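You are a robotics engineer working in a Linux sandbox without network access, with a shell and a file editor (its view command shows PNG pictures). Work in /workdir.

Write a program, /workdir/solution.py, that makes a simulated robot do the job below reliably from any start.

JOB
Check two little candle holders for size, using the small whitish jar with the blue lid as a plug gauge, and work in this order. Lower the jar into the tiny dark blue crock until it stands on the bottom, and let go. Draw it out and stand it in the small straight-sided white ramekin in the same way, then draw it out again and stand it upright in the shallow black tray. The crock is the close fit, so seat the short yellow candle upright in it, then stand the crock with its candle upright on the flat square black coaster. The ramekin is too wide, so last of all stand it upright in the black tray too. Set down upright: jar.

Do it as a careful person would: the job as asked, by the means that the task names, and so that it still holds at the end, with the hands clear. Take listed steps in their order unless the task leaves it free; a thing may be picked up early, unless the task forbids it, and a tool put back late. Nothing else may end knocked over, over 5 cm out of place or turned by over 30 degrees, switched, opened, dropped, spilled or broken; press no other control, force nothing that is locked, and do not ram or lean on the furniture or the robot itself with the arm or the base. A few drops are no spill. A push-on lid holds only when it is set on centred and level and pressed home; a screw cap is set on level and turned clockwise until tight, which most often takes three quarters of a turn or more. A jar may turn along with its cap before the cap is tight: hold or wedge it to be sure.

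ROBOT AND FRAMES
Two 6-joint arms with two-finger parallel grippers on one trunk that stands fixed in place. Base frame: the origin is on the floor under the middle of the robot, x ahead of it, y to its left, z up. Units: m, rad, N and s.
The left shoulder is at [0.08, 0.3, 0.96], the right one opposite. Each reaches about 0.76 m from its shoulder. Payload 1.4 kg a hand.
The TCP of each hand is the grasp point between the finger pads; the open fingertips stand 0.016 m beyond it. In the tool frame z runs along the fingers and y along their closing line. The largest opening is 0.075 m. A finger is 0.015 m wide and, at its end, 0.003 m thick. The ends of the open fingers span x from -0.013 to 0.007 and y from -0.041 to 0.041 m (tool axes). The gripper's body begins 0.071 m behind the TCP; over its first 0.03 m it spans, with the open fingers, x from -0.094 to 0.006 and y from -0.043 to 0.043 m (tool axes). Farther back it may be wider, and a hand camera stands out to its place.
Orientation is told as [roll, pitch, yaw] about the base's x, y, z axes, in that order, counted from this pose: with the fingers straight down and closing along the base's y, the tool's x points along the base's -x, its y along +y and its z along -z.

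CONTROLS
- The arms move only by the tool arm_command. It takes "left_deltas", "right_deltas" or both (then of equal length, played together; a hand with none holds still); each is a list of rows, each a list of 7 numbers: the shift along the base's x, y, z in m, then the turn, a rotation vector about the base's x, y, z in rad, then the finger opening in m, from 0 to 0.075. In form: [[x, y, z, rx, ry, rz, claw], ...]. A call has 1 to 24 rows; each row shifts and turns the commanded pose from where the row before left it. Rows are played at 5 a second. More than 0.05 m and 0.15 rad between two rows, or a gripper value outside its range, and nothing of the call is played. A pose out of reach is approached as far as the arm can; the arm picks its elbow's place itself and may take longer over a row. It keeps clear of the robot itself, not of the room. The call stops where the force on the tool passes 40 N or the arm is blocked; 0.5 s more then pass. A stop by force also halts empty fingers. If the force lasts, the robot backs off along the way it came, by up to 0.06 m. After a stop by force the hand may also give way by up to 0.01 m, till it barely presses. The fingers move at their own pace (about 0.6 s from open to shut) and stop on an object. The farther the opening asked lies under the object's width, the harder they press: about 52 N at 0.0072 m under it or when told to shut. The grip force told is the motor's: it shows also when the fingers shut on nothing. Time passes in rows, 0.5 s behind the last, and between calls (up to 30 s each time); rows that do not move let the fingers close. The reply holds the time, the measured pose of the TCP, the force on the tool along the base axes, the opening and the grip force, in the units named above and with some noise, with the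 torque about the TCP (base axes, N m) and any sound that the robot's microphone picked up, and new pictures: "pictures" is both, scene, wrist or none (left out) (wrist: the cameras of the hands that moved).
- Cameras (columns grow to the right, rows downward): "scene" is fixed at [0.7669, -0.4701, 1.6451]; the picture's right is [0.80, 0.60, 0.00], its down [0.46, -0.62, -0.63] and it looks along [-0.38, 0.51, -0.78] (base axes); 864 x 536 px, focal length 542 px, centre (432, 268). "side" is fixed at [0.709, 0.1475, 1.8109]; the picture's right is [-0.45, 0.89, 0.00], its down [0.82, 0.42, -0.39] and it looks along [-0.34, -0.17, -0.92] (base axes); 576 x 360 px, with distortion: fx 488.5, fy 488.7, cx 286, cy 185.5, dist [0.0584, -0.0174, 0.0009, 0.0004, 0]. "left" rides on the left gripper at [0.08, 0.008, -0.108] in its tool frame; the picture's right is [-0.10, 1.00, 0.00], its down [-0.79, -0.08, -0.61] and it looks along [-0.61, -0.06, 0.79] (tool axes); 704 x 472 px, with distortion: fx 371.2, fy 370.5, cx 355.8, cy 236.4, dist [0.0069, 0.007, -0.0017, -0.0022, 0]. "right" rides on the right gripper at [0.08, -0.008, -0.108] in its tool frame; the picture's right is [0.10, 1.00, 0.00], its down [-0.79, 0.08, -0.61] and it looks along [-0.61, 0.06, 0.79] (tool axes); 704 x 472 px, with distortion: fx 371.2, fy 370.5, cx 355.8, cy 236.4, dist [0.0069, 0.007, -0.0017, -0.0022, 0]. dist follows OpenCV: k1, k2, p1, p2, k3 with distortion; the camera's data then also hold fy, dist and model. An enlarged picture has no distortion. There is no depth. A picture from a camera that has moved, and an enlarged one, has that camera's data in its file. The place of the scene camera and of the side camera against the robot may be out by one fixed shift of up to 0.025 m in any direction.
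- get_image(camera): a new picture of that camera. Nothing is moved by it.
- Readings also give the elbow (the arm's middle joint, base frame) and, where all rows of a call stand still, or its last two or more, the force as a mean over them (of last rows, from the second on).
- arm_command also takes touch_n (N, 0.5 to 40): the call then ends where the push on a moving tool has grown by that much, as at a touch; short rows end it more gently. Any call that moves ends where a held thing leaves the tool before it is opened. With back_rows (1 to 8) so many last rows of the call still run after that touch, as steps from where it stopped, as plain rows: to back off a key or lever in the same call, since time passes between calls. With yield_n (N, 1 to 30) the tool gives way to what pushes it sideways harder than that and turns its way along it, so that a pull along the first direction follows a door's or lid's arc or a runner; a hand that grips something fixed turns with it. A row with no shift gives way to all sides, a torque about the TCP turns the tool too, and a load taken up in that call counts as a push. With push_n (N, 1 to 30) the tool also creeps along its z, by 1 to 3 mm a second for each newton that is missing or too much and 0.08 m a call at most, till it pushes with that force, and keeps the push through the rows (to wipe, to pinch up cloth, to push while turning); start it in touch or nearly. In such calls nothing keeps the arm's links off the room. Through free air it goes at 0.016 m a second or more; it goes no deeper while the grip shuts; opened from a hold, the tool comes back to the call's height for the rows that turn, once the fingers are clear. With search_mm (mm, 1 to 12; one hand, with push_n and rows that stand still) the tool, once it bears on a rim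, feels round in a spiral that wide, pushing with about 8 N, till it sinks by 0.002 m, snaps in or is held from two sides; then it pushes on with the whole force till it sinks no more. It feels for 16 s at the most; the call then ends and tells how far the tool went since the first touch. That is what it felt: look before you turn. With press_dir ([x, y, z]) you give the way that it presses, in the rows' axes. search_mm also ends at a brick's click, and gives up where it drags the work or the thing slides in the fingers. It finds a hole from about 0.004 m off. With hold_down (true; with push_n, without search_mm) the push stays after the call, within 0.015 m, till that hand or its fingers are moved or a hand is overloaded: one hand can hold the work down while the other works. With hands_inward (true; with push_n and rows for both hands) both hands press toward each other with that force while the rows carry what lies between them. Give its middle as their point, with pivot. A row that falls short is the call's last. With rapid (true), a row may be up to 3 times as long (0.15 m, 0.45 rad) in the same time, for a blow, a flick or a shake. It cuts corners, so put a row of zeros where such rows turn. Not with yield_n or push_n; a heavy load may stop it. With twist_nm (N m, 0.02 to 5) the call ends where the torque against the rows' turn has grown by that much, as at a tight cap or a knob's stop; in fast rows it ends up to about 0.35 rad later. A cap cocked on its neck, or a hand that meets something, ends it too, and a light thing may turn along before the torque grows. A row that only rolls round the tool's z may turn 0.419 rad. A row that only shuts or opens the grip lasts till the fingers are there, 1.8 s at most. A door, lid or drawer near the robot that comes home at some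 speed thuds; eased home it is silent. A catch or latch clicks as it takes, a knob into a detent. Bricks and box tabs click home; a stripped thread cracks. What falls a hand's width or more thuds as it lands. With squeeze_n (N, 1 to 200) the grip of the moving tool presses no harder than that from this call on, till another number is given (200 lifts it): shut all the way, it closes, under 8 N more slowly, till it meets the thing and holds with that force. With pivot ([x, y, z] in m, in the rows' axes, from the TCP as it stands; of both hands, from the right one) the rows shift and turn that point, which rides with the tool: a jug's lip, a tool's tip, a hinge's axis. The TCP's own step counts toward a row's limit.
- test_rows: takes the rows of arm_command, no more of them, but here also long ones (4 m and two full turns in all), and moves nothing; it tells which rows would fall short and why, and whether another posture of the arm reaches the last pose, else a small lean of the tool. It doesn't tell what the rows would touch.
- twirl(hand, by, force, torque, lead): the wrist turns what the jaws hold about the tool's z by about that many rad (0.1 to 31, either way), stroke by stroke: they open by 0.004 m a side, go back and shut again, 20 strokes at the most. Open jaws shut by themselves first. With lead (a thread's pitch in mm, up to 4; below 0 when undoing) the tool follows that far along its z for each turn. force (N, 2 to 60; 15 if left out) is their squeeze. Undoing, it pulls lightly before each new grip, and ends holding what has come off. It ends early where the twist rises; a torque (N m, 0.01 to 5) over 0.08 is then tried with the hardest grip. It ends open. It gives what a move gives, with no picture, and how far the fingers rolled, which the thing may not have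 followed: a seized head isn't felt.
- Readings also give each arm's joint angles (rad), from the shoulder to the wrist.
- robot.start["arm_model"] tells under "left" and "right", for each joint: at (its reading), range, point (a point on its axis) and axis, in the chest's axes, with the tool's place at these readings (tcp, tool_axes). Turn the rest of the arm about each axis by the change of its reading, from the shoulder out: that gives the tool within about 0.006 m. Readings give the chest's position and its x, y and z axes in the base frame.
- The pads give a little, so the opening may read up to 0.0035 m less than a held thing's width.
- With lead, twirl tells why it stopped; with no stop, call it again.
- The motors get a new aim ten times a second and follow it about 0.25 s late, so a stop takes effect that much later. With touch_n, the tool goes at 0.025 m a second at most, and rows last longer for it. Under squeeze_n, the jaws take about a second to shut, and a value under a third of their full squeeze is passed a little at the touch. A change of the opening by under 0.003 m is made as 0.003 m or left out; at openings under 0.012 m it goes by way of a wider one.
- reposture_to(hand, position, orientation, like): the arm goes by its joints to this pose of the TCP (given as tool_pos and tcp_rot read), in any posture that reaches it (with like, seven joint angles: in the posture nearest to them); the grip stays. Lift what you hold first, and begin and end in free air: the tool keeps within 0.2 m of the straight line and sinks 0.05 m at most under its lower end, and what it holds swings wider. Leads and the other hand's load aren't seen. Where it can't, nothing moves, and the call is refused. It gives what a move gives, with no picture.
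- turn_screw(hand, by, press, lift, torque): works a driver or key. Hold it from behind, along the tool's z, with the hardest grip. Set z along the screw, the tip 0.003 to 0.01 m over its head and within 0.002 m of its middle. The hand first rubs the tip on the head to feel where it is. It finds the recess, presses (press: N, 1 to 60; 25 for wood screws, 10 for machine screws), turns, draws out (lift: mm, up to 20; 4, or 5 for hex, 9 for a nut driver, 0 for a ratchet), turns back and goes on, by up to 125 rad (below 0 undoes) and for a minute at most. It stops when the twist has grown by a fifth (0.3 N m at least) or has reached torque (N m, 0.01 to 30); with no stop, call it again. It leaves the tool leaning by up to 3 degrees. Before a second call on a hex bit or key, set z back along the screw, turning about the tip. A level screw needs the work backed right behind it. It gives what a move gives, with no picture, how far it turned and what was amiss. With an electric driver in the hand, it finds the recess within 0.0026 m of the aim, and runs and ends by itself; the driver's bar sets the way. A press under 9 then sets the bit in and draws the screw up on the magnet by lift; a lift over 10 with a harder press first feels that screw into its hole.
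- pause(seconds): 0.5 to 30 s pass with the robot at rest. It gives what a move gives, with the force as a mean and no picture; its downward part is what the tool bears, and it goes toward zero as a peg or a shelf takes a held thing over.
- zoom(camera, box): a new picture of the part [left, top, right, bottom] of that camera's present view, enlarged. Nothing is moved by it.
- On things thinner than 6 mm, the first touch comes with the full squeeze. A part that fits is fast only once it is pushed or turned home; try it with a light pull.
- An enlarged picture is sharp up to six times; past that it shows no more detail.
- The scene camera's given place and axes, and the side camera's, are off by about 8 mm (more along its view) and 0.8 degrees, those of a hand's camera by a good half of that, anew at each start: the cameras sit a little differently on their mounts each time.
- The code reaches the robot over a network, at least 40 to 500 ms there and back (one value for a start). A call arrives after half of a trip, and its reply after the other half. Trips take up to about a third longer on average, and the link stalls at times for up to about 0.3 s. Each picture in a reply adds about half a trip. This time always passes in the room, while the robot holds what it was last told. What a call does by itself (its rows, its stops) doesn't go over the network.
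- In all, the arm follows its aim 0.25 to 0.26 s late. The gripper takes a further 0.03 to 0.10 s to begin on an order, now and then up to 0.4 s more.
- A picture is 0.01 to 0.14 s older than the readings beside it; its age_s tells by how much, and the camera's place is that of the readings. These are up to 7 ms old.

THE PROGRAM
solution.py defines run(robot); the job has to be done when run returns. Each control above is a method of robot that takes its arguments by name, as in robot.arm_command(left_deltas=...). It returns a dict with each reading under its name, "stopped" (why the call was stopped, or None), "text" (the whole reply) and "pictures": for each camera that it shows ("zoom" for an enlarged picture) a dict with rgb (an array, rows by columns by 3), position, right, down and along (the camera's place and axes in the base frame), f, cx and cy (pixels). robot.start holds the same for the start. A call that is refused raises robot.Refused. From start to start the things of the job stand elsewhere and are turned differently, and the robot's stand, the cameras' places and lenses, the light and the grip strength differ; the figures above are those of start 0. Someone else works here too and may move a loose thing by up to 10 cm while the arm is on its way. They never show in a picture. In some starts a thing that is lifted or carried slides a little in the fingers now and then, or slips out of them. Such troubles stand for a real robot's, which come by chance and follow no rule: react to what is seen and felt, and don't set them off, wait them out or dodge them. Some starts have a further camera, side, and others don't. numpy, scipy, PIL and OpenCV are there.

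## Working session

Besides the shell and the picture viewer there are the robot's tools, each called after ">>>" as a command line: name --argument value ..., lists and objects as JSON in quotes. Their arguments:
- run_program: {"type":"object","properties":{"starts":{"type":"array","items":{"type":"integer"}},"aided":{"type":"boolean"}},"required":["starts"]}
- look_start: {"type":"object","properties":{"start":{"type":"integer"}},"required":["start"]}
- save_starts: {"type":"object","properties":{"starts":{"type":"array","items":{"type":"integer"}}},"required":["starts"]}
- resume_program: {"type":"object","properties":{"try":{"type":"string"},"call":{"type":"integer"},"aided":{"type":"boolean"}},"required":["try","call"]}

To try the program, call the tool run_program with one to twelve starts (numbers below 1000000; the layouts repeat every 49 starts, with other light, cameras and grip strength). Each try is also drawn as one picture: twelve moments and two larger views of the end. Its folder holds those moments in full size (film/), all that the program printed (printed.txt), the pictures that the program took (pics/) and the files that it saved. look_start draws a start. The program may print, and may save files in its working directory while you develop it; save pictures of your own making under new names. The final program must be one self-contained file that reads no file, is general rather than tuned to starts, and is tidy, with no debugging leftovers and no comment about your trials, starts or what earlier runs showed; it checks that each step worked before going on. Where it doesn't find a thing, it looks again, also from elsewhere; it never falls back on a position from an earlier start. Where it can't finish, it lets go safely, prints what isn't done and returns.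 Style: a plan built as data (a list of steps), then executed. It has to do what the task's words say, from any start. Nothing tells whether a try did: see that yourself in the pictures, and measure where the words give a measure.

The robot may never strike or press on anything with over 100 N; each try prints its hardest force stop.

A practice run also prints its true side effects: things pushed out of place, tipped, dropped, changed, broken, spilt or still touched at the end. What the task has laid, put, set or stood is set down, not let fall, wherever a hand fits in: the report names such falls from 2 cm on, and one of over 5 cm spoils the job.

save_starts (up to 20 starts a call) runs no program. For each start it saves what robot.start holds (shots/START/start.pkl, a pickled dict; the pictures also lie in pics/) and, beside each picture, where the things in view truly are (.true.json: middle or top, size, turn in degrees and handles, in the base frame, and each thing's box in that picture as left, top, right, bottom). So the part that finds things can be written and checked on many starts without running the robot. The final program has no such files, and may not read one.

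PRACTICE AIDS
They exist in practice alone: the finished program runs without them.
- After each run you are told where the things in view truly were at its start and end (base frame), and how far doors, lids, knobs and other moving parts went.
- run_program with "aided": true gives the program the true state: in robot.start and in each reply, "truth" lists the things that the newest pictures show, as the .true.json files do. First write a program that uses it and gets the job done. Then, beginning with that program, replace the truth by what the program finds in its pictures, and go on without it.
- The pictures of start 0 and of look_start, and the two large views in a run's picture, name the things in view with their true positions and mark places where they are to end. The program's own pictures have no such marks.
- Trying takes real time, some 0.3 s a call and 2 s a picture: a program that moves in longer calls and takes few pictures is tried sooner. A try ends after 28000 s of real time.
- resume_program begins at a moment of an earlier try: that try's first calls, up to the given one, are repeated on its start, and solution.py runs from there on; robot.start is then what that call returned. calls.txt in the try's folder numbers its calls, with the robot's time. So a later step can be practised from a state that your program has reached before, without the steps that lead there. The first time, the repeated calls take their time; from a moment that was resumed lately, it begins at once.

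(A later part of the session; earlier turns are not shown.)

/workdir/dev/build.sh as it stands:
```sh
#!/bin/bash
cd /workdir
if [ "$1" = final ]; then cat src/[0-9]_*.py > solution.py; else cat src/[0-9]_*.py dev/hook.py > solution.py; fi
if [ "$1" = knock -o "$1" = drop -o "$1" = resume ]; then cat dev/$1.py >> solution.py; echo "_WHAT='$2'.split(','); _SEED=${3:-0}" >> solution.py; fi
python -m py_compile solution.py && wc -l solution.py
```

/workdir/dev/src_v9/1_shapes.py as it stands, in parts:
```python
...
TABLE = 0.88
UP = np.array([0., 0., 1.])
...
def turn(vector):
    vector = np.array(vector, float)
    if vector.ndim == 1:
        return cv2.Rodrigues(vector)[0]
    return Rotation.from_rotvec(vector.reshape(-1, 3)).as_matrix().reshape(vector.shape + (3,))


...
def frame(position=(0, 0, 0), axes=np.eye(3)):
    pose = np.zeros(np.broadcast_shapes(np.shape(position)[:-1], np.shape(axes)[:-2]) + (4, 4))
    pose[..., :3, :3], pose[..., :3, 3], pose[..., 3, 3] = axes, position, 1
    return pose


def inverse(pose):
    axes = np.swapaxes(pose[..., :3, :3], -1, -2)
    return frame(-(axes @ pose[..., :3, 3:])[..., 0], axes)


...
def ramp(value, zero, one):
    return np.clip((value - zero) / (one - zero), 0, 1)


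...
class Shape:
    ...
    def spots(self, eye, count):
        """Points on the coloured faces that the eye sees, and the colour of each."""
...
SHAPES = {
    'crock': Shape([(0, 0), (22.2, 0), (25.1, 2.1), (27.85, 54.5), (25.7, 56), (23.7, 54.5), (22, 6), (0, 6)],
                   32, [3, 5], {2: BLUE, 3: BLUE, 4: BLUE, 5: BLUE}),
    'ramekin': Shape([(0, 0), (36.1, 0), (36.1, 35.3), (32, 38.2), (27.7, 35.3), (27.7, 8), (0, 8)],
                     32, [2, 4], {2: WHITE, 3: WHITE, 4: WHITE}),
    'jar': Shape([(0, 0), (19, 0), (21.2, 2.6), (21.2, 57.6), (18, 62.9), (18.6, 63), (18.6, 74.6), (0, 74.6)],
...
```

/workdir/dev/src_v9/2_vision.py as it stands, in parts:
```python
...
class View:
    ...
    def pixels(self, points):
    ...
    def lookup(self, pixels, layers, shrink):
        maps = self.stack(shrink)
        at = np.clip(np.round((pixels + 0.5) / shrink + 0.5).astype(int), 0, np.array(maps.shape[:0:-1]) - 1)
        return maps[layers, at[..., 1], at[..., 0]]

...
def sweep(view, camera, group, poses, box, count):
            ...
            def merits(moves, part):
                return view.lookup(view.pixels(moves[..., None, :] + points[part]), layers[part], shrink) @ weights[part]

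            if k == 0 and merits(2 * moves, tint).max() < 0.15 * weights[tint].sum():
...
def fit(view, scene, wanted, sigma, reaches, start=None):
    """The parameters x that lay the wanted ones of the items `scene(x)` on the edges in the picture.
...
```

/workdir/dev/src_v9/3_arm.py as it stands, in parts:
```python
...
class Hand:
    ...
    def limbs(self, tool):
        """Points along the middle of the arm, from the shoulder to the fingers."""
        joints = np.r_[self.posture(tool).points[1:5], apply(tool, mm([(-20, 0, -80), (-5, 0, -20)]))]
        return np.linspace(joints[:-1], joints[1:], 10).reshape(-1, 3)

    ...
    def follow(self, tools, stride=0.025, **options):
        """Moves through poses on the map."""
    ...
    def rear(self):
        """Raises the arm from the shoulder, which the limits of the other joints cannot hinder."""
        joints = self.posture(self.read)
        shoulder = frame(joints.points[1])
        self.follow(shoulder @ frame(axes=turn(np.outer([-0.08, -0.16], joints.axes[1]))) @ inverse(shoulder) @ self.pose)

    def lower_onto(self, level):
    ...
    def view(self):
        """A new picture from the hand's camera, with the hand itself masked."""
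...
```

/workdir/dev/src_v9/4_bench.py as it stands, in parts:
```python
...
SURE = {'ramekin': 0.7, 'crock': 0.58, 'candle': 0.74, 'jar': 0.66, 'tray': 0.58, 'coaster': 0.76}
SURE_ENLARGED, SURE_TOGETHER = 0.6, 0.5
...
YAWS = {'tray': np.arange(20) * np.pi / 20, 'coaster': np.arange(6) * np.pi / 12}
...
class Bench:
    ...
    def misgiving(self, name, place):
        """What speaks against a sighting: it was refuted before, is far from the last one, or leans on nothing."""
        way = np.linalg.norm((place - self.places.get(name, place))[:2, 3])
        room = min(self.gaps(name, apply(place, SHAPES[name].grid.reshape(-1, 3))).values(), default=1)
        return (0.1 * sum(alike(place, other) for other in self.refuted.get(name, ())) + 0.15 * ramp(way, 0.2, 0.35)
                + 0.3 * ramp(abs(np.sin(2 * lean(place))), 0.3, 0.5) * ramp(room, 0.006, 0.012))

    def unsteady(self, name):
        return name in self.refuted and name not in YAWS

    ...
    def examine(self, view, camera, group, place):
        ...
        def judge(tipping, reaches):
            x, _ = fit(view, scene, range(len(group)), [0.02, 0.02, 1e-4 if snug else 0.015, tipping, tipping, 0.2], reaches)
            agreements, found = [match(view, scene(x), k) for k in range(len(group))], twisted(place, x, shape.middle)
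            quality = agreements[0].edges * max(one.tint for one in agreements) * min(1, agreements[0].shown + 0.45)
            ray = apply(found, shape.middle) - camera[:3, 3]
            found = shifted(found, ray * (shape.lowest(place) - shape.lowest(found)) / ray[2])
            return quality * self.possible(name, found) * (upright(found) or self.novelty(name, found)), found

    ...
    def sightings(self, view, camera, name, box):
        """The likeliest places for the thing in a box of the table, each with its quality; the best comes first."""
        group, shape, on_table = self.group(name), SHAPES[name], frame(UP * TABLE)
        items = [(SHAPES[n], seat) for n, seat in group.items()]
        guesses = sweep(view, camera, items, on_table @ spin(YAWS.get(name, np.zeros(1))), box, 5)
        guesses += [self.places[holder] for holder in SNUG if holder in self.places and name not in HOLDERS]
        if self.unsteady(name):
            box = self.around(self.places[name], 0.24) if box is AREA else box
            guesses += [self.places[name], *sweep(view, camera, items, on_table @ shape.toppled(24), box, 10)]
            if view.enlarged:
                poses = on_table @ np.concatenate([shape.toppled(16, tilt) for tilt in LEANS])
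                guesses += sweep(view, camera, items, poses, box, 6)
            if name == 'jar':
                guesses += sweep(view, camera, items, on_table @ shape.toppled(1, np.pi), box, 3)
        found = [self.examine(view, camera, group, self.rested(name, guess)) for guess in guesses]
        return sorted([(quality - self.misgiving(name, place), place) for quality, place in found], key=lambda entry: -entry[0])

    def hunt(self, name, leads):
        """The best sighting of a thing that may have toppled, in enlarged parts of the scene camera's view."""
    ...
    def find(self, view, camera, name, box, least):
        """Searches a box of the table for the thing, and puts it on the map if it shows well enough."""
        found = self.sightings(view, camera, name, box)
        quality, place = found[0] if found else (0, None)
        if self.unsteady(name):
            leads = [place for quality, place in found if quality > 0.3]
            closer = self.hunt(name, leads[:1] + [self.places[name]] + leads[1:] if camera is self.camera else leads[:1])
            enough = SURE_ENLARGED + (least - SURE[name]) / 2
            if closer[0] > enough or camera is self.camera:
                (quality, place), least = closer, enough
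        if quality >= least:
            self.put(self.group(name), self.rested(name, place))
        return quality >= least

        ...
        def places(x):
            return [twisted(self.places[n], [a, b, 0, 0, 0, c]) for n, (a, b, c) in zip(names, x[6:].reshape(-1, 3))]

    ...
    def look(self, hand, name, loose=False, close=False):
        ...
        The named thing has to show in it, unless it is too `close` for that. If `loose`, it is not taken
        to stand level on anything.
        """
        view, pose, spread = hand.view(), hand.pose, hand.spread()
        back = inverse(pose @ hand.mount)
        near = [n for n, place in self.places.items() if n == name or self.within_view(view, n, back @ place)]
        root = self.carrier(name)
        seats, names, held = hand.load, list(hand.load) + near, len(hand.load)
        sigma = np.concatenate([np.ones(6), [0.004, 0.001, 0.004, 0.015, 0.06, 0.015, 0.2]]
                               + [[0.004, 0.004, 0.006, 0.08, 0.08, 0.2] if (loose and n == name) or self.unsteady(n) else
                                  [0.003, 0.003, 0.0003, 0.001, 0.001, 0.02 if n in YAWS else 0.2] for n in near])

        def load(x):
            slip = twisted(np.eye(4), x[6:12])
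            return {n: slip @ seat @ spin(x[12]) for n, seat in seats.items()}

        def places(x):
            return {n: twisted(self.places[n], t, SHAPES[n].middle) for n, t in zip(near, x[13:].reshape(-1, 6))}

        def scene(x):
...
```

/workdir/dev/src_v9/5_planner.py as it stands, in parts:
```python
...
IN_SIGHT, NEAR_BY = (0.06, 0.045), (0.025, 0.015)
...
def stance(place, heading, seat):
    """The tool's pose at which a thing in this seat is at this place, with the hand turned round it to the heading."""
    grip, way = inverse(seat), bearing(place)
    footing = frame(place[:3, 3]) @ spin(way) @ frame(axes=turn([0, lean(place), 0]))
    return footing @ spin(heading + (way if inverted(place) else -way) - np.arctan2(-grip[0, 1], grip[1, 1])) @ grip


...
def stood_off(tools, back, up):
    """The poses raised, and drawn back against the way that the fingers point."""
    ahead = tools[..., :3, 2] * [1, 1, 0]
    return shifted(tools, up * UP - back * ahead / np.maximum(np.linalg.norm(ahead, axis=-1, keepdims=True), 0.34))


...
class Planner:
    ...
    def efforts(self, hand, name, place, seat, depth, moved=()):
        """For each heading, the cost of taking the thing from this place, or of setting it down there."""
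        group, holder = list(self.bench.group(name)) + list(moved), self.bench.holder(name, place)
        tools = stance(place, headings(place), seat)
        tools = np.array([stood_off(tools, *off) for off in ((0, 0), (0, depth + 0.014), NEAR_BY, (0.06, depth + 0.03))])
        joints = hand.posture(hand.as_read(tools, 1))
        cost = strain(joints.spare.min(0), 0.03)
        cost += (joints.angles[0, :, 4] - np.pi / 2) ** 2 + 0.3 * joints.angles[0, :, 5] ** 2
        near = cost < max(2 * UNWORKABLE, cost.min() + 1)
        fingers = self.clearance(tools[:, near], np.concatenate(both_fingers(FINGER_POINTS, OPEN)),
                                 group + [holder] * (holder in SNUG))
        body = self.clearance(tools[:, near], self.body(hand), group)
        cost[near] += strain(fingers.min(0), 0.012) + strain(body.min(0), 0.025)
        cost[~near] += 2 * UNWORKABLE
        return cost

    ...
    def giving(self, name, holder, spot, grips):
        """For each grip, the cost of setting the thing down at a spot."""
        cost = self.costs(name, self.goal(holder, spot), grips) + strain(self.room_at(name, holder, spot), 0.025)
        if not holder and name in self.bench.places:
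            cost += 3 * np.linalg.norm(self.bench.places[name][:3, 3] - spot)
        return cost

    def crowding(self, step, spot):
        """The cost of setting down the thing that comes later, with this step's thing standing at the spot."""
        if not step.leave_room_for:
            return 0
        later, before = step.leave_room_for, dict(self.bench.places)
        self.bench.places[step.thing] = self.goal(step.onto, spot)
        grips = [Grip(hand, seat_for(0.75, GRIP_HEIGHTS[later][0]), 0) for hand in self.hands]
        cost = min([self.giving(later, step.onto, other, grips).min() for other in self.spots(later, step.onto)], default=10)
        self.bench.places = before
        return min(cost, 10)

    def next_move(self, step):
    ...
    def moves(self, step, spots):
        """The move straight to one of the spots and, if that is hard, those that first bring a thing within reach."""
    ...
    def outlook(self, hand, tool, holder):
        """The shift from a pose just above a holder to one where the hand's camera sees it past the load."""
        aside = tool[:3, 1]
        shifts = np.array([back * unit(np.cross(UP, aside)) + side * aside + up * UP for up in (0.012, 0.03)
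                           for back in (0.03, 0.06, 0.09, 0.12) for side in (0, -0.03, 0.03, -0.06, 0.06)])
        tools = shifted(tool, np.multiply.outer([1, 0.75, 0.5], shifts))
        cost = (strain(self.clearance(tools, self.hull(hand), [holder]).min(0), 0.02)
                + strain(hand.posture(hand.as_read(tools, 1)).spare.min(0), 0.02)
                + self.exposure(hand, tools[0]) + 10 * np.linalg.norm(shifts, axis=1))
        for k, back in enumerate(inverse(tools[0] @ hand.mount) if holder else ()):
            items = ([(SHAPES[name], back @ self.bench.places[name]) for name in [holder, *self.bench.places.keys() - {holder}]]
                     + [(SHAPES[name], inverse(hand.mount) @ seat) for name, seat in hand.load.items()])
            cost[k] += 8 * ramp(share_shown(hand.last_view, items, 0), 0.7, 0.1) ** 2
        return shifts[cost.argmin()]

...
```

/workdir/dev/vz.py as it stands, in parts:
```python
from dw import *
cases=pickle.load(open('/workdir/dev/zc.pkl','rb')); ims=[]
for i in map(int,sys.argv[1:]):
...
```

```bash
cd /workdir && cat src/6_work.py; cat dev/ed.py
```

```text
# ---------------------------------------------------------------- doing the job

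PARKING_TURNS = np.radians([70, 35, 0, 100])
WIDTHS = {'jar': (0.04, 0.044), 'candle': (0.037, 0.042), 'crock': (0.052, 0.058), 'ramekin': (0.065, 0.0735)}
ROUNDS, ATTEMPTS = 50, 13


class Worker:
    def __init__(self, robot):
        self.robot, self.hands = robot, [Hand(robot, side) for side in ('left', 'right')]
        self.bench = Bench(robot, self.hands)
        self.planner, self.made = Planner(self.bench, self.hands), set()
        self.bench.watch(self.bench.first_view, self.bench.camera, SURE)

    def hand_with(self, name):
        return next((hand for hand in self.hands if name in hand.load), None)

    # ---- getting about

    @staticmethod
    def aloft(hand, heading, distance, height, tilt=0.5):
        position = [*hand.base[:2] + distance * np.array([np.cos(heading), np.sin(heading)]), TABLE + height]
        return stance(frame(position), heading, seat_for(tilt, 0))

    def parking(self, hand, choice):
        """A pose out of the way, over the table if the hand is loaded; the first choice hides least of the things."""
        eye, places = self.bench.camera[:3, 3], [place[:3, 3] for place in self.bench.places.values()]
        rays = unit(np.array([[0.5, 0, TABLE]] + places) - eye)
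        if hand.load:
            poses = [stance(frame([*spot[:2], TABLE + 0.045]), np.arctan2(*(spot - hand.base)[1::-1]), hand.load[hand.held])
                     for spot in self.planner.spots(hand.held, None)]
            poses = [pose for pose in poses if hand.posture(pose).spare > 0.02
                     and self.planner.clearance(pose, self.planner.body(hand), ()) > 0.02] or [hand.pose]
        else:
            poses = [self.aloft(hand, angle * np.sign(hand.base[1]), 0.25, 0.17) for angle in PARKING_TURNS]

        def hiding(tool):
            return ramp(np.linalg.norm(np.cross(hand.limbs(tool)[:, None] - eye, rays), axis=-1).min(0), 0.16, 0.04).sum()

        return sorted(poses, key=hiding)[choice * len(poses) // len(PARKING_TURNS)]

    def travel(self, hand, end):
        for _ in range(2):
            if hand.follow(self.planner.route(hand, end)):
                return
        raise Setback(f'the {hand.side} hand was stopped on its way')

    def park(self, hand, choice=0):
        if hand.parked != choice:
            self.travel(hand, self.parking(hand, choice))
            hand.parked = choice

    def make_way_for(self, hand):
        self.park(next(other for other in self.hands if other is not hand))

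    def get_ready(self):
        """Lifts the hands over the table's edge and maps the table."""
        for hand in self.hands:
            hand.follow([shifted(hand.pose, UP * max(TABLE + 0.11 - hand.pose[2, 3], 0)), self.parking(hand, 0)])
            hand.parked = 0
        self.bench.places.clear()
        self.survey()
        view = self.bench.scene_view()
        self.bench.level_camera(view)
        self.planner.find_table_spots(view)

    def viewpoints(self):
        """Pictures of the table with their cameras' poses: past the arms in several postures, then from the hands."""
        for choice in range(3):
            for hand in self.hands:
                with suppress(Setback):
                    self.park(hand, choice)
            yield self.bench.scene_view(), self.bench.camera
        for hand in self.hands:
            self.park(hand)
        for hand in [hand for hand in self.hands if not hand.load]:
            for heading in np.radians([20, -15, -50]) * np.sign(hand.base[1]):
                with suppress(Setback):
                    self.travel(hand, self.aloft(hand, heading, 0.28, 0.15, tilt=0.25))
                yield hand.view(), hand.pose @ hand.mount
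            self.park(hand)

    def survey(self):
        """Finds every thing that is not in a hand; for what stays hidden, looks again from elsewhere.

        A loaded hand has to stay over the table, so then only what has gone astray is insisted on.
        """
        missing = [name for name in SURE if not self.hand_with(name)]
        for view, camera in self.viewpoints():
            missing = self.bench.watch(view, camera, missing, anywhere=True)
            if any(hand.load for hand in self.hands):
                missing = [name for name in missing if name in self.bench.refuted]
            if not missing:
                return
        for name in missing:
            if name not in self.bench.refuted:
                raise self.bench.missed(name)

    def take_bearings(self, hand, name):
        """A first look from well above the things, to learn how far the hand's readings are out."""
        self.make_way_for(hand)
        x, y = self.bench.places[name][:2, 3] - hand.base[:2]
        heading = np.arctan2(y, x) + 0.08 * self.planner.whim * self.planner.random.uniform(-1, 1)
        self.travel(hand, self.aloft(hand, heading, np.clip(np.hypot(x, y) - 0.15, 0.25, 0.42), 0.14))
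        self.bench.watch(self.bench.scene_view(), self.bench.camera, list(self.bench.places))
        self.bench.look(hand, None)

    def arrive(self, hand, tool, name):
        """Goes to a pose near the named thing, and makes sure that the thing is still there."""
        bench = self.bench
        expected = bench.places.get(name)
        self.travel(hand, tool)
        bench.watch(bench.scene_view(), bench.camera, list(bench.places))
        if name and np.linalg.norm((bench.places[name] - expected)[:2, 3]) > 0.02:
            raise Setback(f'the {name} has been moved')
        bench.look(hand, name)

    # ---- taking and setting down

    def pick_up(self, hand, name, seat):
        bench, planner = self.bench, self.planner
        heading = planner.heading(hand, name, bench.places[name], seat)

        def short_of_it(back, up):
            place = bench.places[name]
            return stood_off(stance(place, planner.heading(hand, name, place, seat, heading), seat), back, up)

        self.arrive(hand, short_of_it(*IN_SIGHT), name)
        hand.go(short_of_it(*NEAR_BY))
        bench.look(hand, name, close=True)
        hand.go(short_of_it(0, 0), within=0.002)
        (narrowest, widest), up = WIDTHS[name], 0
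        for tries_left in 3, 2, 1, 0:
            bench.look(hand, name, close=True)
            hand.go(short_of_it(0, up), within=0.001)
            hand.grip(0)
            if narrowest - 0.003 * (not tries_left) < hand.opening < widest:
                break
            if not tries_left or hand.opening < EMPTY:
                raise Setback(f'the fingers did not close on the {name}')
            up += 0.002 if hand.opening >= widest else -0.002
            hand.grip(OPEN)
        group, seat = bench.group(name), inverse(hand.pose) @ bench.places[name]
        seat[1, 3] -= apply(seat, UP * GRIP_HEIGHTS[name][0])[1]
        hand.load = {other: seat @ offset for other, offset in group.items()}
        for other in group:
            del bench.places[other]
        self.draw_out(hand)

    def drop_to_rest(self, hand):
        """The shift that brings the load down onto what is under it."""
        place = hand.pose @ hand.load[hand.held]
        return (self.bench.rested(hand.held, place) - place)[:3, 3]

    def draw_out(self, hand):
        """Lifts the load straight up until it is clear of what it was in or on."""
        name, start = hand.held, hand.pose
        rise = self.drop_to_rest(hand)[2] + self.bench.depth(name, start @ hand.load[name]) + 0.018
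        for _ in range(10):
            risen = hand.pose[2, 3] - start[2, 3]
            if risen > rise - 0.003:
                return
            hand.follow([shifted(start, UP * min(risen + 0.015, rise + 0.002))], stride=0.012)
        raise Setback(f'the {name} does not come free')

    def set_down(self, hand, move):
        bench, planner, name, holder = self.bench, self.planner, hand.held, move.holder

        def goal():
            return planner.goal(holder, move.spot) @ move.attitude

        heading, depth = planner.heading(hand, name, goal(), hand.load[name]), bench.depth(name, goal())

        def above_it(up):
            return shifted(stance(goal(), heading, hand.load[name]), UP * up)

        outlook = planner.outlook(hand, above_it(depth + 0.013), holder)
        self.arrive(hand, shifted(above_it(depth + 0.013), outlook), holder)
        hand.go(shifted(above_it(depth + 0.011), 0.45 * outlook))
        bench.look(hand, holder, close=True)
        for up in (depth + 0.005, depth - 0.012) if holder in SNUG else (0.012,):
            hand.go(above_it(up), touch_n=TOUCH)
            bench.look(hand, holder, close=True)
        fingertips = apply(above_it(0), FINGER_POINTS)[:, 2].min()
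        drop = max(bench.level(holder) + depth + 0.001 - fingertips, 0) if holder in SNUG else 0
        if holder == 'crock':
            hand.go(above_it(0.022), within=0.002, touch_n=TOUCH)
        if drop > 0.003:
            hand.go(above_it(drop), within=0.002, touch_n=TOUCH)
        else:
            hand.follow([above_it(0.005)], stride=0.004, touch_n=TOUCH)
            hand.lower_onto(goal()[2, 3] + drop)
        self.let_go(hand)
        bench.look(hand, name, loose=True, close=True)
        place, rested = bench.places[name], bench.rested(name, bench.places[name])
        if bench.holder(name, place) != holder or not alike(place, goal()) or abs((place - rested)[2, 3]) > 0.006:
            raise bench.missed(name)
        bench.put(bench.group(name), rested)
        for other in bench.group(name) if holder else ():
            bench.refuted.pop(other, None)

    def let_go(self, hand):
        """Opens the fingers and draws them back; what they held is taken to be under them."""
        start, name, load, hand.load = hand.pose, hand.held, hand.load, {}
        if load:
            group = {other: inverse(load[name]) @ seat for other, seat in load.items()}
            self.bench.put(group, self.bench.rested(name, start @ load[name]))
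        hand.grip(OPEN)
        if not hand.follow([stood_off(start, 0.01, 0.02), stood_off(start, *IN_SIGHT)], stride=0.012):
            hand.rear()

    def get_rid(self, hand):
        """Frees the hand without a look; a load that it still has is first lowered onto the table by touch."""
        with suppress(Setback):
            if hand.laden:
                self.draw_out(hand)
                self.park(hand)
                hand.follow([shifted(hand.pose, self.drop_to_rest(hand))], stride=0.005, touch_n=TOUCH)
        self.bench.refuted.update({name: [] for name in hand.load})
        self.let_go(hand)

    # ---- the steps

    def errand(self, step, put_aside):
        """The step itself, or what has to be stood on the table first: a thing in hand, or one that has toppled."""
        for hand in self.hands:
            if hand.load and (put_aside or hand.held != step.thing):
                return Step(hand.held, None)
        for name in step.onto, step.thing:
            if name in self.bench.places and not upright(self.bench.places[name]):
                return Step(name, None)
        return step

    def choose_move(self, step):
        """The next move. What a hand can reach is known only from its bearings, so they are taken where they matter."""
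        while True:
            move = self.planner.next_move(step)
            hard = move.effort > DETOUR and not any(hand.load for hand in self.hands)
            unsure = [hand for hand in self.hands if not hand.looks and (hard or move.grip and hand is move.grip.hand)]
            if not unsure:
                break
            self.take_bearings(unsure[0], step.thing)
        if move.effort > UNWORKABLE:
            raise Setback(f'no hand can move the {step.thing}')
        return move

    def carry_out(self, step, put_aside):
        """Makes moves until the step is done."""
        for _ in range(7):
            if self.holds_good(step) and SHAPES[step.thing].height < SHAPES[step.onto].height - SHAPES[step.onto].floor:
                return
            move = self.choose_move(self.errand(step, put_aside))
            hand = move.grip.hand
            self.make_way_for(hand)
            if not hand.load:
                self.pick_up(hand, move.name, move.grip.seat)
            self.set_down(hand, move)
            if move.holder:
                return
            if self.bench.unsteady(move.name) and upright(move.attitude):
                self.survey()
        raise Setback(f'the {step.thing} gets no nearer to the {step.onto}')

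    def holds_good(self, step):
        """Whether the step's thing stands upright where the step puts it."""
        if self.hand_with(step.thing):
            return step.onto in self.hand_with(step.thing).load
        place = self.bench.places.get(step.thing)
        return place is not None and upright(place) and self.bench.holder(step.thing, place) == step.onto

    def pending(self, plan):
        """The steps not yet made, after those whose result has to last but has come undone."""
        lasting = {step.thing: step for step in plan}.values()
        return [step for step in plan if step not in self.made or (step in lasting and not self.holds_good(step))]

    def recover(self, failures):
        """Gets the hands clear, with what they still hold, and maps the table afresh."""
        for hand in self.hands:
            if hand.laden and failures % 4:
                self.draw_out(hand)
            elif hand.load or hand.order != OPEN or self.planner.clearance(hand.pose, FINGER_POINTS, ()) < 0.02:
                self.get_rid(hand)
            if failures % 3 == 0 and not hand.load:
                hand.forget_bearings()
        self.survey()

    def work(self, plan):
        """Goes through the plan, and checks at its end that all of it still holds; returns what is not done."""
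        failures = 0
        for _ in range(ROUNDS):
            self.planner.whim, self.bench.leniency = np.clip(failures - 1, 0, 6), min(0.03 * failures, 0.18)
            try:
                if self.planner.table_spots is None:
                    self.get_ready()
                elif failures:
                    self.recover(failures)
                elif not self.pending(plan):
                    self.survey()
                if not self.pending(plan):
                    break
                step = self.pending(plan)[0]
                self.carry_out(step, put_aside=failures % 3 == 0)
                self.made.add(step)
                failures = 0
            except (Setback, self.robot.Refused) as trouble:
                print(f'Setback: {trouble}.')
                failures += 1
                if failures == ATTEMPTS:
                    break
        return self.pending(plan)

    def stand_down(self):
        """Sets down whatever is still in a hand, and gets the hands clear."""
        for hand in self.hands:
            with suppress(Setback, self.robot.Refused):
                if hand.load or hand.order != OPEN:
                    self.get_rid(hand)
                self.park(hand)


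def run(robot):
    worker = Worker(robot)
    undone = worker.work(PLAN)
    worker.stand_down()
    for step in undone:
        print(f'Not done: standing the {step.thing} in or on the {step.onto}.')
S,V,A,B,P,W=['/workdir/src/%s.py'%n for n in ('1_shapes','2_vision','3_arm','4_bench','5_planner','6_work')]
def sub(f,a,b,n=1):
    s=open(f).read(); assert s.count(a)==n,(f,a,s.count(a)); open(f,'w').write(s.replace(a,b))
def span(f,a,b,new):
    s=open(f).read(); assert s.count(a)==1,(a,s.count(a)); i=s.index(a); j=s.index(b,i+1) if b else len(s); open(f,'w').write(s[:i]+new+s[j:])
```

```bash
cd /workdir && cat > /tmp/e.py <<'EOF'
import sys
sys.path.insert(0,'/workdir/dev'); from ed import *
sub(V,"""                return view.lookup(view.pixels(moves[..., None, :] + points[part]), layers[part], shrink) @ weights[part]
""","""                pixels = view.pixels(moves[..., None, :] + points[part])
                return view.lookup(pixels, layers[part], shrink) @ weights[part]
""")
sub(A,"""        shoulder = frame(joints.points[1])
        self.follow(shoulder @ frame(axes=turn(np.outer([-0.08, -0.16], joints.axes[1]))) @ inverse(shoulder) @ self.pose)
""","""        shoulder, swings = frame(joints.points[1]), frame(axes=turn(np.outer([-0.08, -0.16], joints.axes[1])))
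        self.follow(shoulder @ swings @ inverse(shoulder) @ self.pose)
""")
sub(B,"""            x, _ = fit(view, scene, range(len(group)), [0.02, 0.02, 1e-4 if snug else 0.015, tipping, tipping, 0.2], reaches)
""","""            sigma = [0.02, 0.02, 1e-4 if snug else 0.015, tipping, tipping, 0.2]
            x, _ = fit(view, scene, range(len(group)), sigma, reaches)
""")
sub(B,"""        return sorted([(quality - self.misgiving(name, place), place) for quality, place in found], key=lambda entry: -entry[0])
""","""        found = [(quality - self.misgiving(name, place), place) for quality, place in found]
        return sorted(found, key=lambda entry: -entry[0])
""")
sub(B,"""            closer = self.hunt(name, leads[:1] + [self.places[name]] + leads[1:] if camera is self.camera else leads[:1])
            enough = SURE_ENLARGED + (least - SURE[name]) / 2
""","""            leads = leads[:1] + [self.places[name]] + leads[1:] if camera is self.camera else leads[:1]
            closer, enough = self.hunt(name, leads), SURE_ENLARGED + (least - SURE[name]) / 2
""")
sub(B,"""        sigma = np.concatenate([np.ones(6), [0.004, 0.001, 0.004, 0.015, 0.06, 0.015, 0.2]]
                               + [[0.004, 0.004, 0.006, 0.08, 0.08, 0.2] if (loose and n == name) or self.unsteady(n) else
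                                  [0.003, 0.003, 0.0003, 0.001, 0.001, 0.02 if n in YAWS else 0.2] for n in near])
""","""        plays = [[0.004, 0.004, 0.006, 0.08, 0.08, 0.2] if (loose and n == name) or self.unsteady(n)
                 else [0.003, 0.003, 0.0003, 0.001, 0.001, 0.02 if n in YAWS else 0.2] for n in near]
        sigma = np.concatenate([np.ones(6), [0.004, 0.001, 0.004, 0.015, 0.06, 0.015, 0.2], *plays])
""")
sub(P,"""        tools = np.array([stood_off(tools, *off) for off in ((0, 0), (0, depth + 0.014), NEAR_BY, (0.06, depth + 0.03))])
""","""        offsets = (0, 0), (0, depth + 0.014), NEAR_BY, (0.06, depth + 0.03)
        tools = np.array([stood_off(tools, *offset) for offset in offsets])
""")
sub(P,"""        cost = min([self.giving(later, step.onto, other, grips).min() for other in self.spots(later, step.onto)], default=10)
        self.bench.places = before
        return min(cost, 10)
""","""        costs = [self.giving(later, step.onto, other, grips).min() for other in self.spots(later, step.onto)]
        self.bench.places = before
        return min(costs + [10])
""")
sub(P,"""            items = ([(SHAPES[name], back @ self.bench.places[name]) for name in [holder, *self.bench.places.keys() - {holder}]]
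""","""            names = [holder, *self.bench.places.keys() - {holder}]
            items = ([(SHAPES[name], back @ self.bench.places[name]) for name in names]
""")
sub(W,"""            poses = [stance(frame([*spot[:2], TABLE + 0.045]), np.arctan2(*(spot - hand.base)[1::-1]), hand.load[hand.held])
                     for spot in self.planner.spots(hand.held, None)]
""","""            poses = [stance(frame(spot + UP * 0.045), np.arctan2(*(spot - hand.base)[1::-1]), hand.load[hand.held])
                     for spot in self.planner.spots(hand.held, None)]
""")
sub(W,"""            return ramp(np.linalg.norm(np.cross(hand.limbs(tool)[:, None] - eye, rays), axis=-1).min(0), 0.16, 0.04).sum()
""","""            misses = np.linalg.norm(np.cross(hand.limbs(tool)[:, None] - eye, rays), axis=-1).min(0)
            return ramp(misses, 0.16, 0.04).sum()
""")
EOF
python /tmp/e.py && awk 'length>120{print FILENAME":"FNR": "$0}' src/*.py; dev/build.sh; cat dev/hook.py; python -c "
import numpy as np
print(np.mgrid[0:0.05:0.025,0:0.05:0.025,0.88:1].reshape(3,-1).T)"
```

```text
1807 solution.py


# ======== development harness (not part of the final file)
import os, pickle, time, traceback
_NAME={'miniature jar':'jar','miniature blue crock':'crock','ramekin':'ramekin','votive candle':'candle','slate coaster':'coaster','black drip tray':'tray'}
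class _D: log=None; n=0; truth={}; pic=None; calls=0; t=0; last=None; worker=None
def _say(*a): print(*a,file=_D.log,flush=True)
def _f(v,k=1000,d=1): return '['+' '.join('%.*f'%(d,x*k) for x in np.ravel(v))+']'
class _Robot:
    def __init__(s,r): s.r=r; s.start=r.start; s.Refused=r.Refused; s.note(r.start)
    def note(s,a):
        for t in a.get('truth') or []:
            if t['name'] in _NAME and 'centre' in t: _D.truth[_NAME[t['name']]]=dict(t,call=_D.calls)
    def __getattr__(s,k):
        def f(**kw):
            a=getattr(s.r,k)(**kw); _D.calls+=1; s.note(a)
            if k=='get_image': _D.pic=a['pictures'][kw['camera']]
            if k=='zoom': z=a['pictures']['zoom']; pickle.dump(z,open('looks/z%03d.pkl'%_D.calls,'wb')); cv2.imwrite('looks/z%03d.jpg'%_D.calls,z['rgb'][...,::-1])
            if k=='arm_command':
                h='left' if 'left_deltas' in kw else 'right'; rows=np.array(kw[h+'_deltas']); p=np.array(a[h+'_tool_pos'])
                _say('  c%d t%.0f %s n%d d%s got%s F%s o%.1f g%.0f %s'%(_D.calls,a['time_s'],h[0],len(rows),_f(rows[:,:3].sum(0)),_f(p-_D.last.get(h,p)),_f(a[h+'_ft_force'],1,0),a[h+'_opening']*1000,a[h+'_grip_force'],' '.join(filter(None,[str(a['stopped'] or ''),str(a.get('sound') or '')]))))
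                _D.last[h]=p
                if 'reach' in a['text'] or a['stopped']: _say('  TEXT',a['text'][:300].replace('\n',' | '))
                pickle.dump((_D.calls,h,rows,{q:w for q,w in kw.items() if 'deltas' not in q},{q:w for q,w in a.items() if q not in('pictures','truth')}),_D.moves); _D.moves.flush()
            return a
        return f
def _wrap(cls,name,before=None,after=None):
    old=getattr(cls,name)
    def new(s,*a,**k):
        c=before(s,*a,**k) if before else None
        try: r=old(s,*a,**k)
        except Setback as e:
            if after: after(s,c,e,*a,**k)
            raise
        if after: after(s,c,r,*a,**k)
        return r
    setattr(cls,name,new)
def _state(o): return pickle.dumps({k:v for k,v in o.__dict__.items() if k not in('robot','hands','last_view','first_view')})
_match=match
def match(view,items,k):
    r=_match(view,items,k); _D.seen=(view,items); return r
def _look0(b,hand,name,**k): return _state(b),_state(hand),hand.pose,dict(hand.load),time.process_time()
def _look1(b,c,r,hand,name,**k):
    _D.n+=1; pickle.dump((c[0],c[1],_D.pic,name,k,dict(_D.truth)),open('looks/%03d.pkl'%_D.n,'wb'))
    view,items=_D.seen; im=_D.pic['rgb'][...,::-1].copy(); txt=[]
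    for j,(sh,p) in enumerate(items):
        n=[q for q in SHAPES if SHAPES[q] is sh]
        if not n: continue
        m=_match(view,items,j); txt.append('%s %.2f/%.1f'%(n[0][:3],*m[:2]))
        for u in outline(view,items,j,110)[1]:
            if np.abs(u).max()<3000: cv2.circle(im,tuple(np.round(u*16).astype(int)),14,(0,0,255),-1,cv2.LINE_AA,4)
    im=im[::-1,::-1].copy(); cv2.putText(im,'%d %s'%(_D.n,name),(5,22),0,.8,(0,0,255),2); cv2.imwrite('looks/%03d.jpg'%_D.n,im)
    tw=twist_between(c[2],hand.pose); out='L%d c%d %s %s: %s | jump%s%s'%(_D.n,_D.calls,hand.side[0],name,' '.join(txt),_f(tw[:3]),_f(tw[3:],57.3))
    if hand.load:
        n=next(iter(hand.load)); sl=twist_between(c[3][n],hand.load[n]); P=hand.pose@hand.load[n]
        out+=' slip%s lean%.1f'%(_f(apply(hand.load[n],UP*SHAPES[n].height)-apply(c[3][n],UP*SHAPES[n].height)),lean(P)*57.3)
        if name and all(_D.truth.get(q,{}).get('call')==_D.calls for q in (n,name)):
            est=apply(P,SHAPES[n].middle)-apply(b.places[name],SHAPES[name].middle); tr=np.array(_D.truth[n]['centre'])-_D.truth[name]['centre']
            out+=' rel%s true%s'%(_f(est),_f(tr,1000,0))
    if name in b.places and (k.get('loose') or name in b.refuted): out+=' z%.1f lean%.1f'%((b.places[name][2,3]-TABLE)*1000,lean(b.places[name])*57.3)
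    _say(out,'%.1fs'%(time.process_time()-c[4]),'FAIL %s'%r if isinstance(r,Setback) else '')
_wrap(Bench,'look',_look0,_look1)
def _watch1(b,c,r,view,camera,names,**k):
    moved=['%s%s'%(n,_f((b.places[n]-c[n])[:2,3],1000,0)) for n in b.places if n in c and np.abs(b.places[n]-c[n]).max()>1e-6]
    _say('W%d c%d unseen %s moved %s'%(_D.w,_D.calls,r,moved),'maperr '+' '.join(n[:3]+_f(apply(b.places[n],SHAPES[n].middle)[:2]-_D.truth[n]['centre'][:2],1000,0) for n in b.places if n in _D.truth),*['%s axis%s truetilt %s'%(n,_f(b.places[n][:3,2],1,2),_D.truth.get(n,{}).get('tilt')) for n in b.refuted if n in b.places])
def _watch0(b,view,camera,names,**k):
    _D.w+=1; pickle.dump((_state(b),_D.pic,view.blocked,camera,list(names),k,dict(_D.truth),_D.calls),open('looks/w%03d.pkl'%_D.w,'wb')); return dict(b.places)
_wrap(Bench,'watch',_watch0,_watch1)
def _move1(p,c,m,step):
    z=inverse(m.grip.seat)[:3,2] if not isinstance(m,Setback) else 0
    if not isinstance(m,Setback): _say('MOVE',m.grip.hand.side,m.name,'>',m.holder,_f(m.spot,1000,0),'tilt %.0f effort %.1f'%(np.arctan2(z[0],-z[2])*57.3,m.effort),'' if upright(m.attitude) else 'LYING')
_wrap(Planner,'next_move',None,_move1)
_wrap(Bench,'hunt',None,lambda b,c,r,n,leads:_say('HUNT c%d'%_D.calls,n,'%.2f'%r[0],*([_f(apply(r[1],SHAPES[n].middle),1000,0),_f(r[1][:3,2],1,2)] if r[0] else []),'true',_f(_D.truth.get(n,{}).get('centre',0),1000,0),_D.truth.get(n,{}).get('tilt')))
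_init=Setback.__init__
def _setback(s,*a): _init(s,*a); _say('SETBACK c%d'%_D.calls,*a)
Setback.__init__=_setback
_run=run
def run(robot):
    os.makedirs('looks',exist_ok=True); _D.log=open('dbg.txt','w'); _D.moves=open('moves.pkl','wb'); pickle.dump({q:w for q,w in robot.start.items() if q!='truth'},_D.moves); _D.n=_D.calls=_D.w=0; _D.pic=robot.start['pictures']['scene']; _D.truth={}; _D.last={}
    try:
        r=_Robot(robot); _run(r)
        if _D.truth:
            r.get_image(camera='scene'); T=_D.truth; c=lambda n:np.array(T[n]['centre']); rel=lambda a,b:turn([0,0,-np.radians(T[b]['yaw'])])@(c(a)-c(b))
            _say('FINAL',*['%s/%s%s t%s'%(a[:3],b[:3],_f(rel(a,b),1000,0),T[a].get('tilt')) for a,b in (('jar','tray'),('ramekin','tray'),('candle','crock'),('crock','coaster'))])
    except Exception: _say(traceback.format_exc()); raise
[[0.    0.    0.88 ]
 [0.    0.025 0.88 ]
 [0.025 0.    0.88 ]
 [0.025 0.025 0.88 ]]
```

>>> run_program --starts '[98]' --aided true

```text
start 98: the program ran to its end; ended at 367 s after 261 calls; force stops 0; side effects: none; picture: runs/036_start98/film.png
truly, at the start (base frame, m): miniature jar middle [0.447, -0.107, 0.917], turned 129.0 degrees; blue pot top [0.593, -0.218, 0.886], turned 80.0 degrees; ramekin top [0.54, -0.121, 0.888], turned 109.0 degrees; black drip tray middle [0.503, 0.218, 0.892], turned 123.0 degrees; votive candle middle [0.379, -0.185, 0.905], turned -167.0 degrees; miniature blue crock middle [0.593, -0.218, 0.908], turned 80.0 degrees; slate coaster middle [0.459, -0.305, 0.884], turned -44.0 degrees; ramekin middle [0.54, -0.121, 0.897], turned 109.0 degrees; canning table right drawer middle [0.556, -0.293, 0.743], slid to 0.0 (shut 0.0, open 0.36); canning table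 middle drawer middle [0.556, 0.3, 0.743], slid to 0.0 (shut 0.0, open 0.36); half-frozen pork cube middle [0.687, 0.353, 0.898], turned 150.0 degrees; half-frozen pork cube middle [0.71, 0.314, 0.898], turned -90.0 degrees; pork dish middle [0.71, 0.34, 0.895], turned -90.0 degrees; juice glass middle [0.71, -0.4, 0.925], turned -90.0 degrees; half-frozen pork cube middle [0.733, 0.353, 0.898], turned 30.0 degrees
truly, at the end (base frame, m): miniature jar middle [0.539, 0.154, 0.921], turned 139.0 degrees; blue pot top [0.468, -0.306, 0.894], turned 73.0 degrees; ramekin top [0.486, 0.255, 0.892], turned 140.0 degrees; black drip tray middle [0.503, 0.218, 0.892], turned 123.0 degrees; votive candle middle [0.469, -0.306, 0.919], turned 177.0 degrees; miniature blue crock middle [0.468, -0.306, 0.916], turned 73.0 degrees; slate coaster middle [0.459, -0.305, 0.884], turned -44.0 degrees; ramekin middle [0.486, 0.255, 0.901], turned 140.0 degrees
truly, parts that move: canning table right drawer slides from 0 (shut) to 360 (open) mm: 0 at the start, 0 to 0 on the way, 0 at the end; canning table middle drawer slides from 0 (shut) to 360 (open) mm: 0 at the start, 0 to 0 on the way, 0 at the end; citrus press lever turns from 0 (shut) to 85 (open) degrees: 0 at the start, 0 to 0 on the way, 0 at the end
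```

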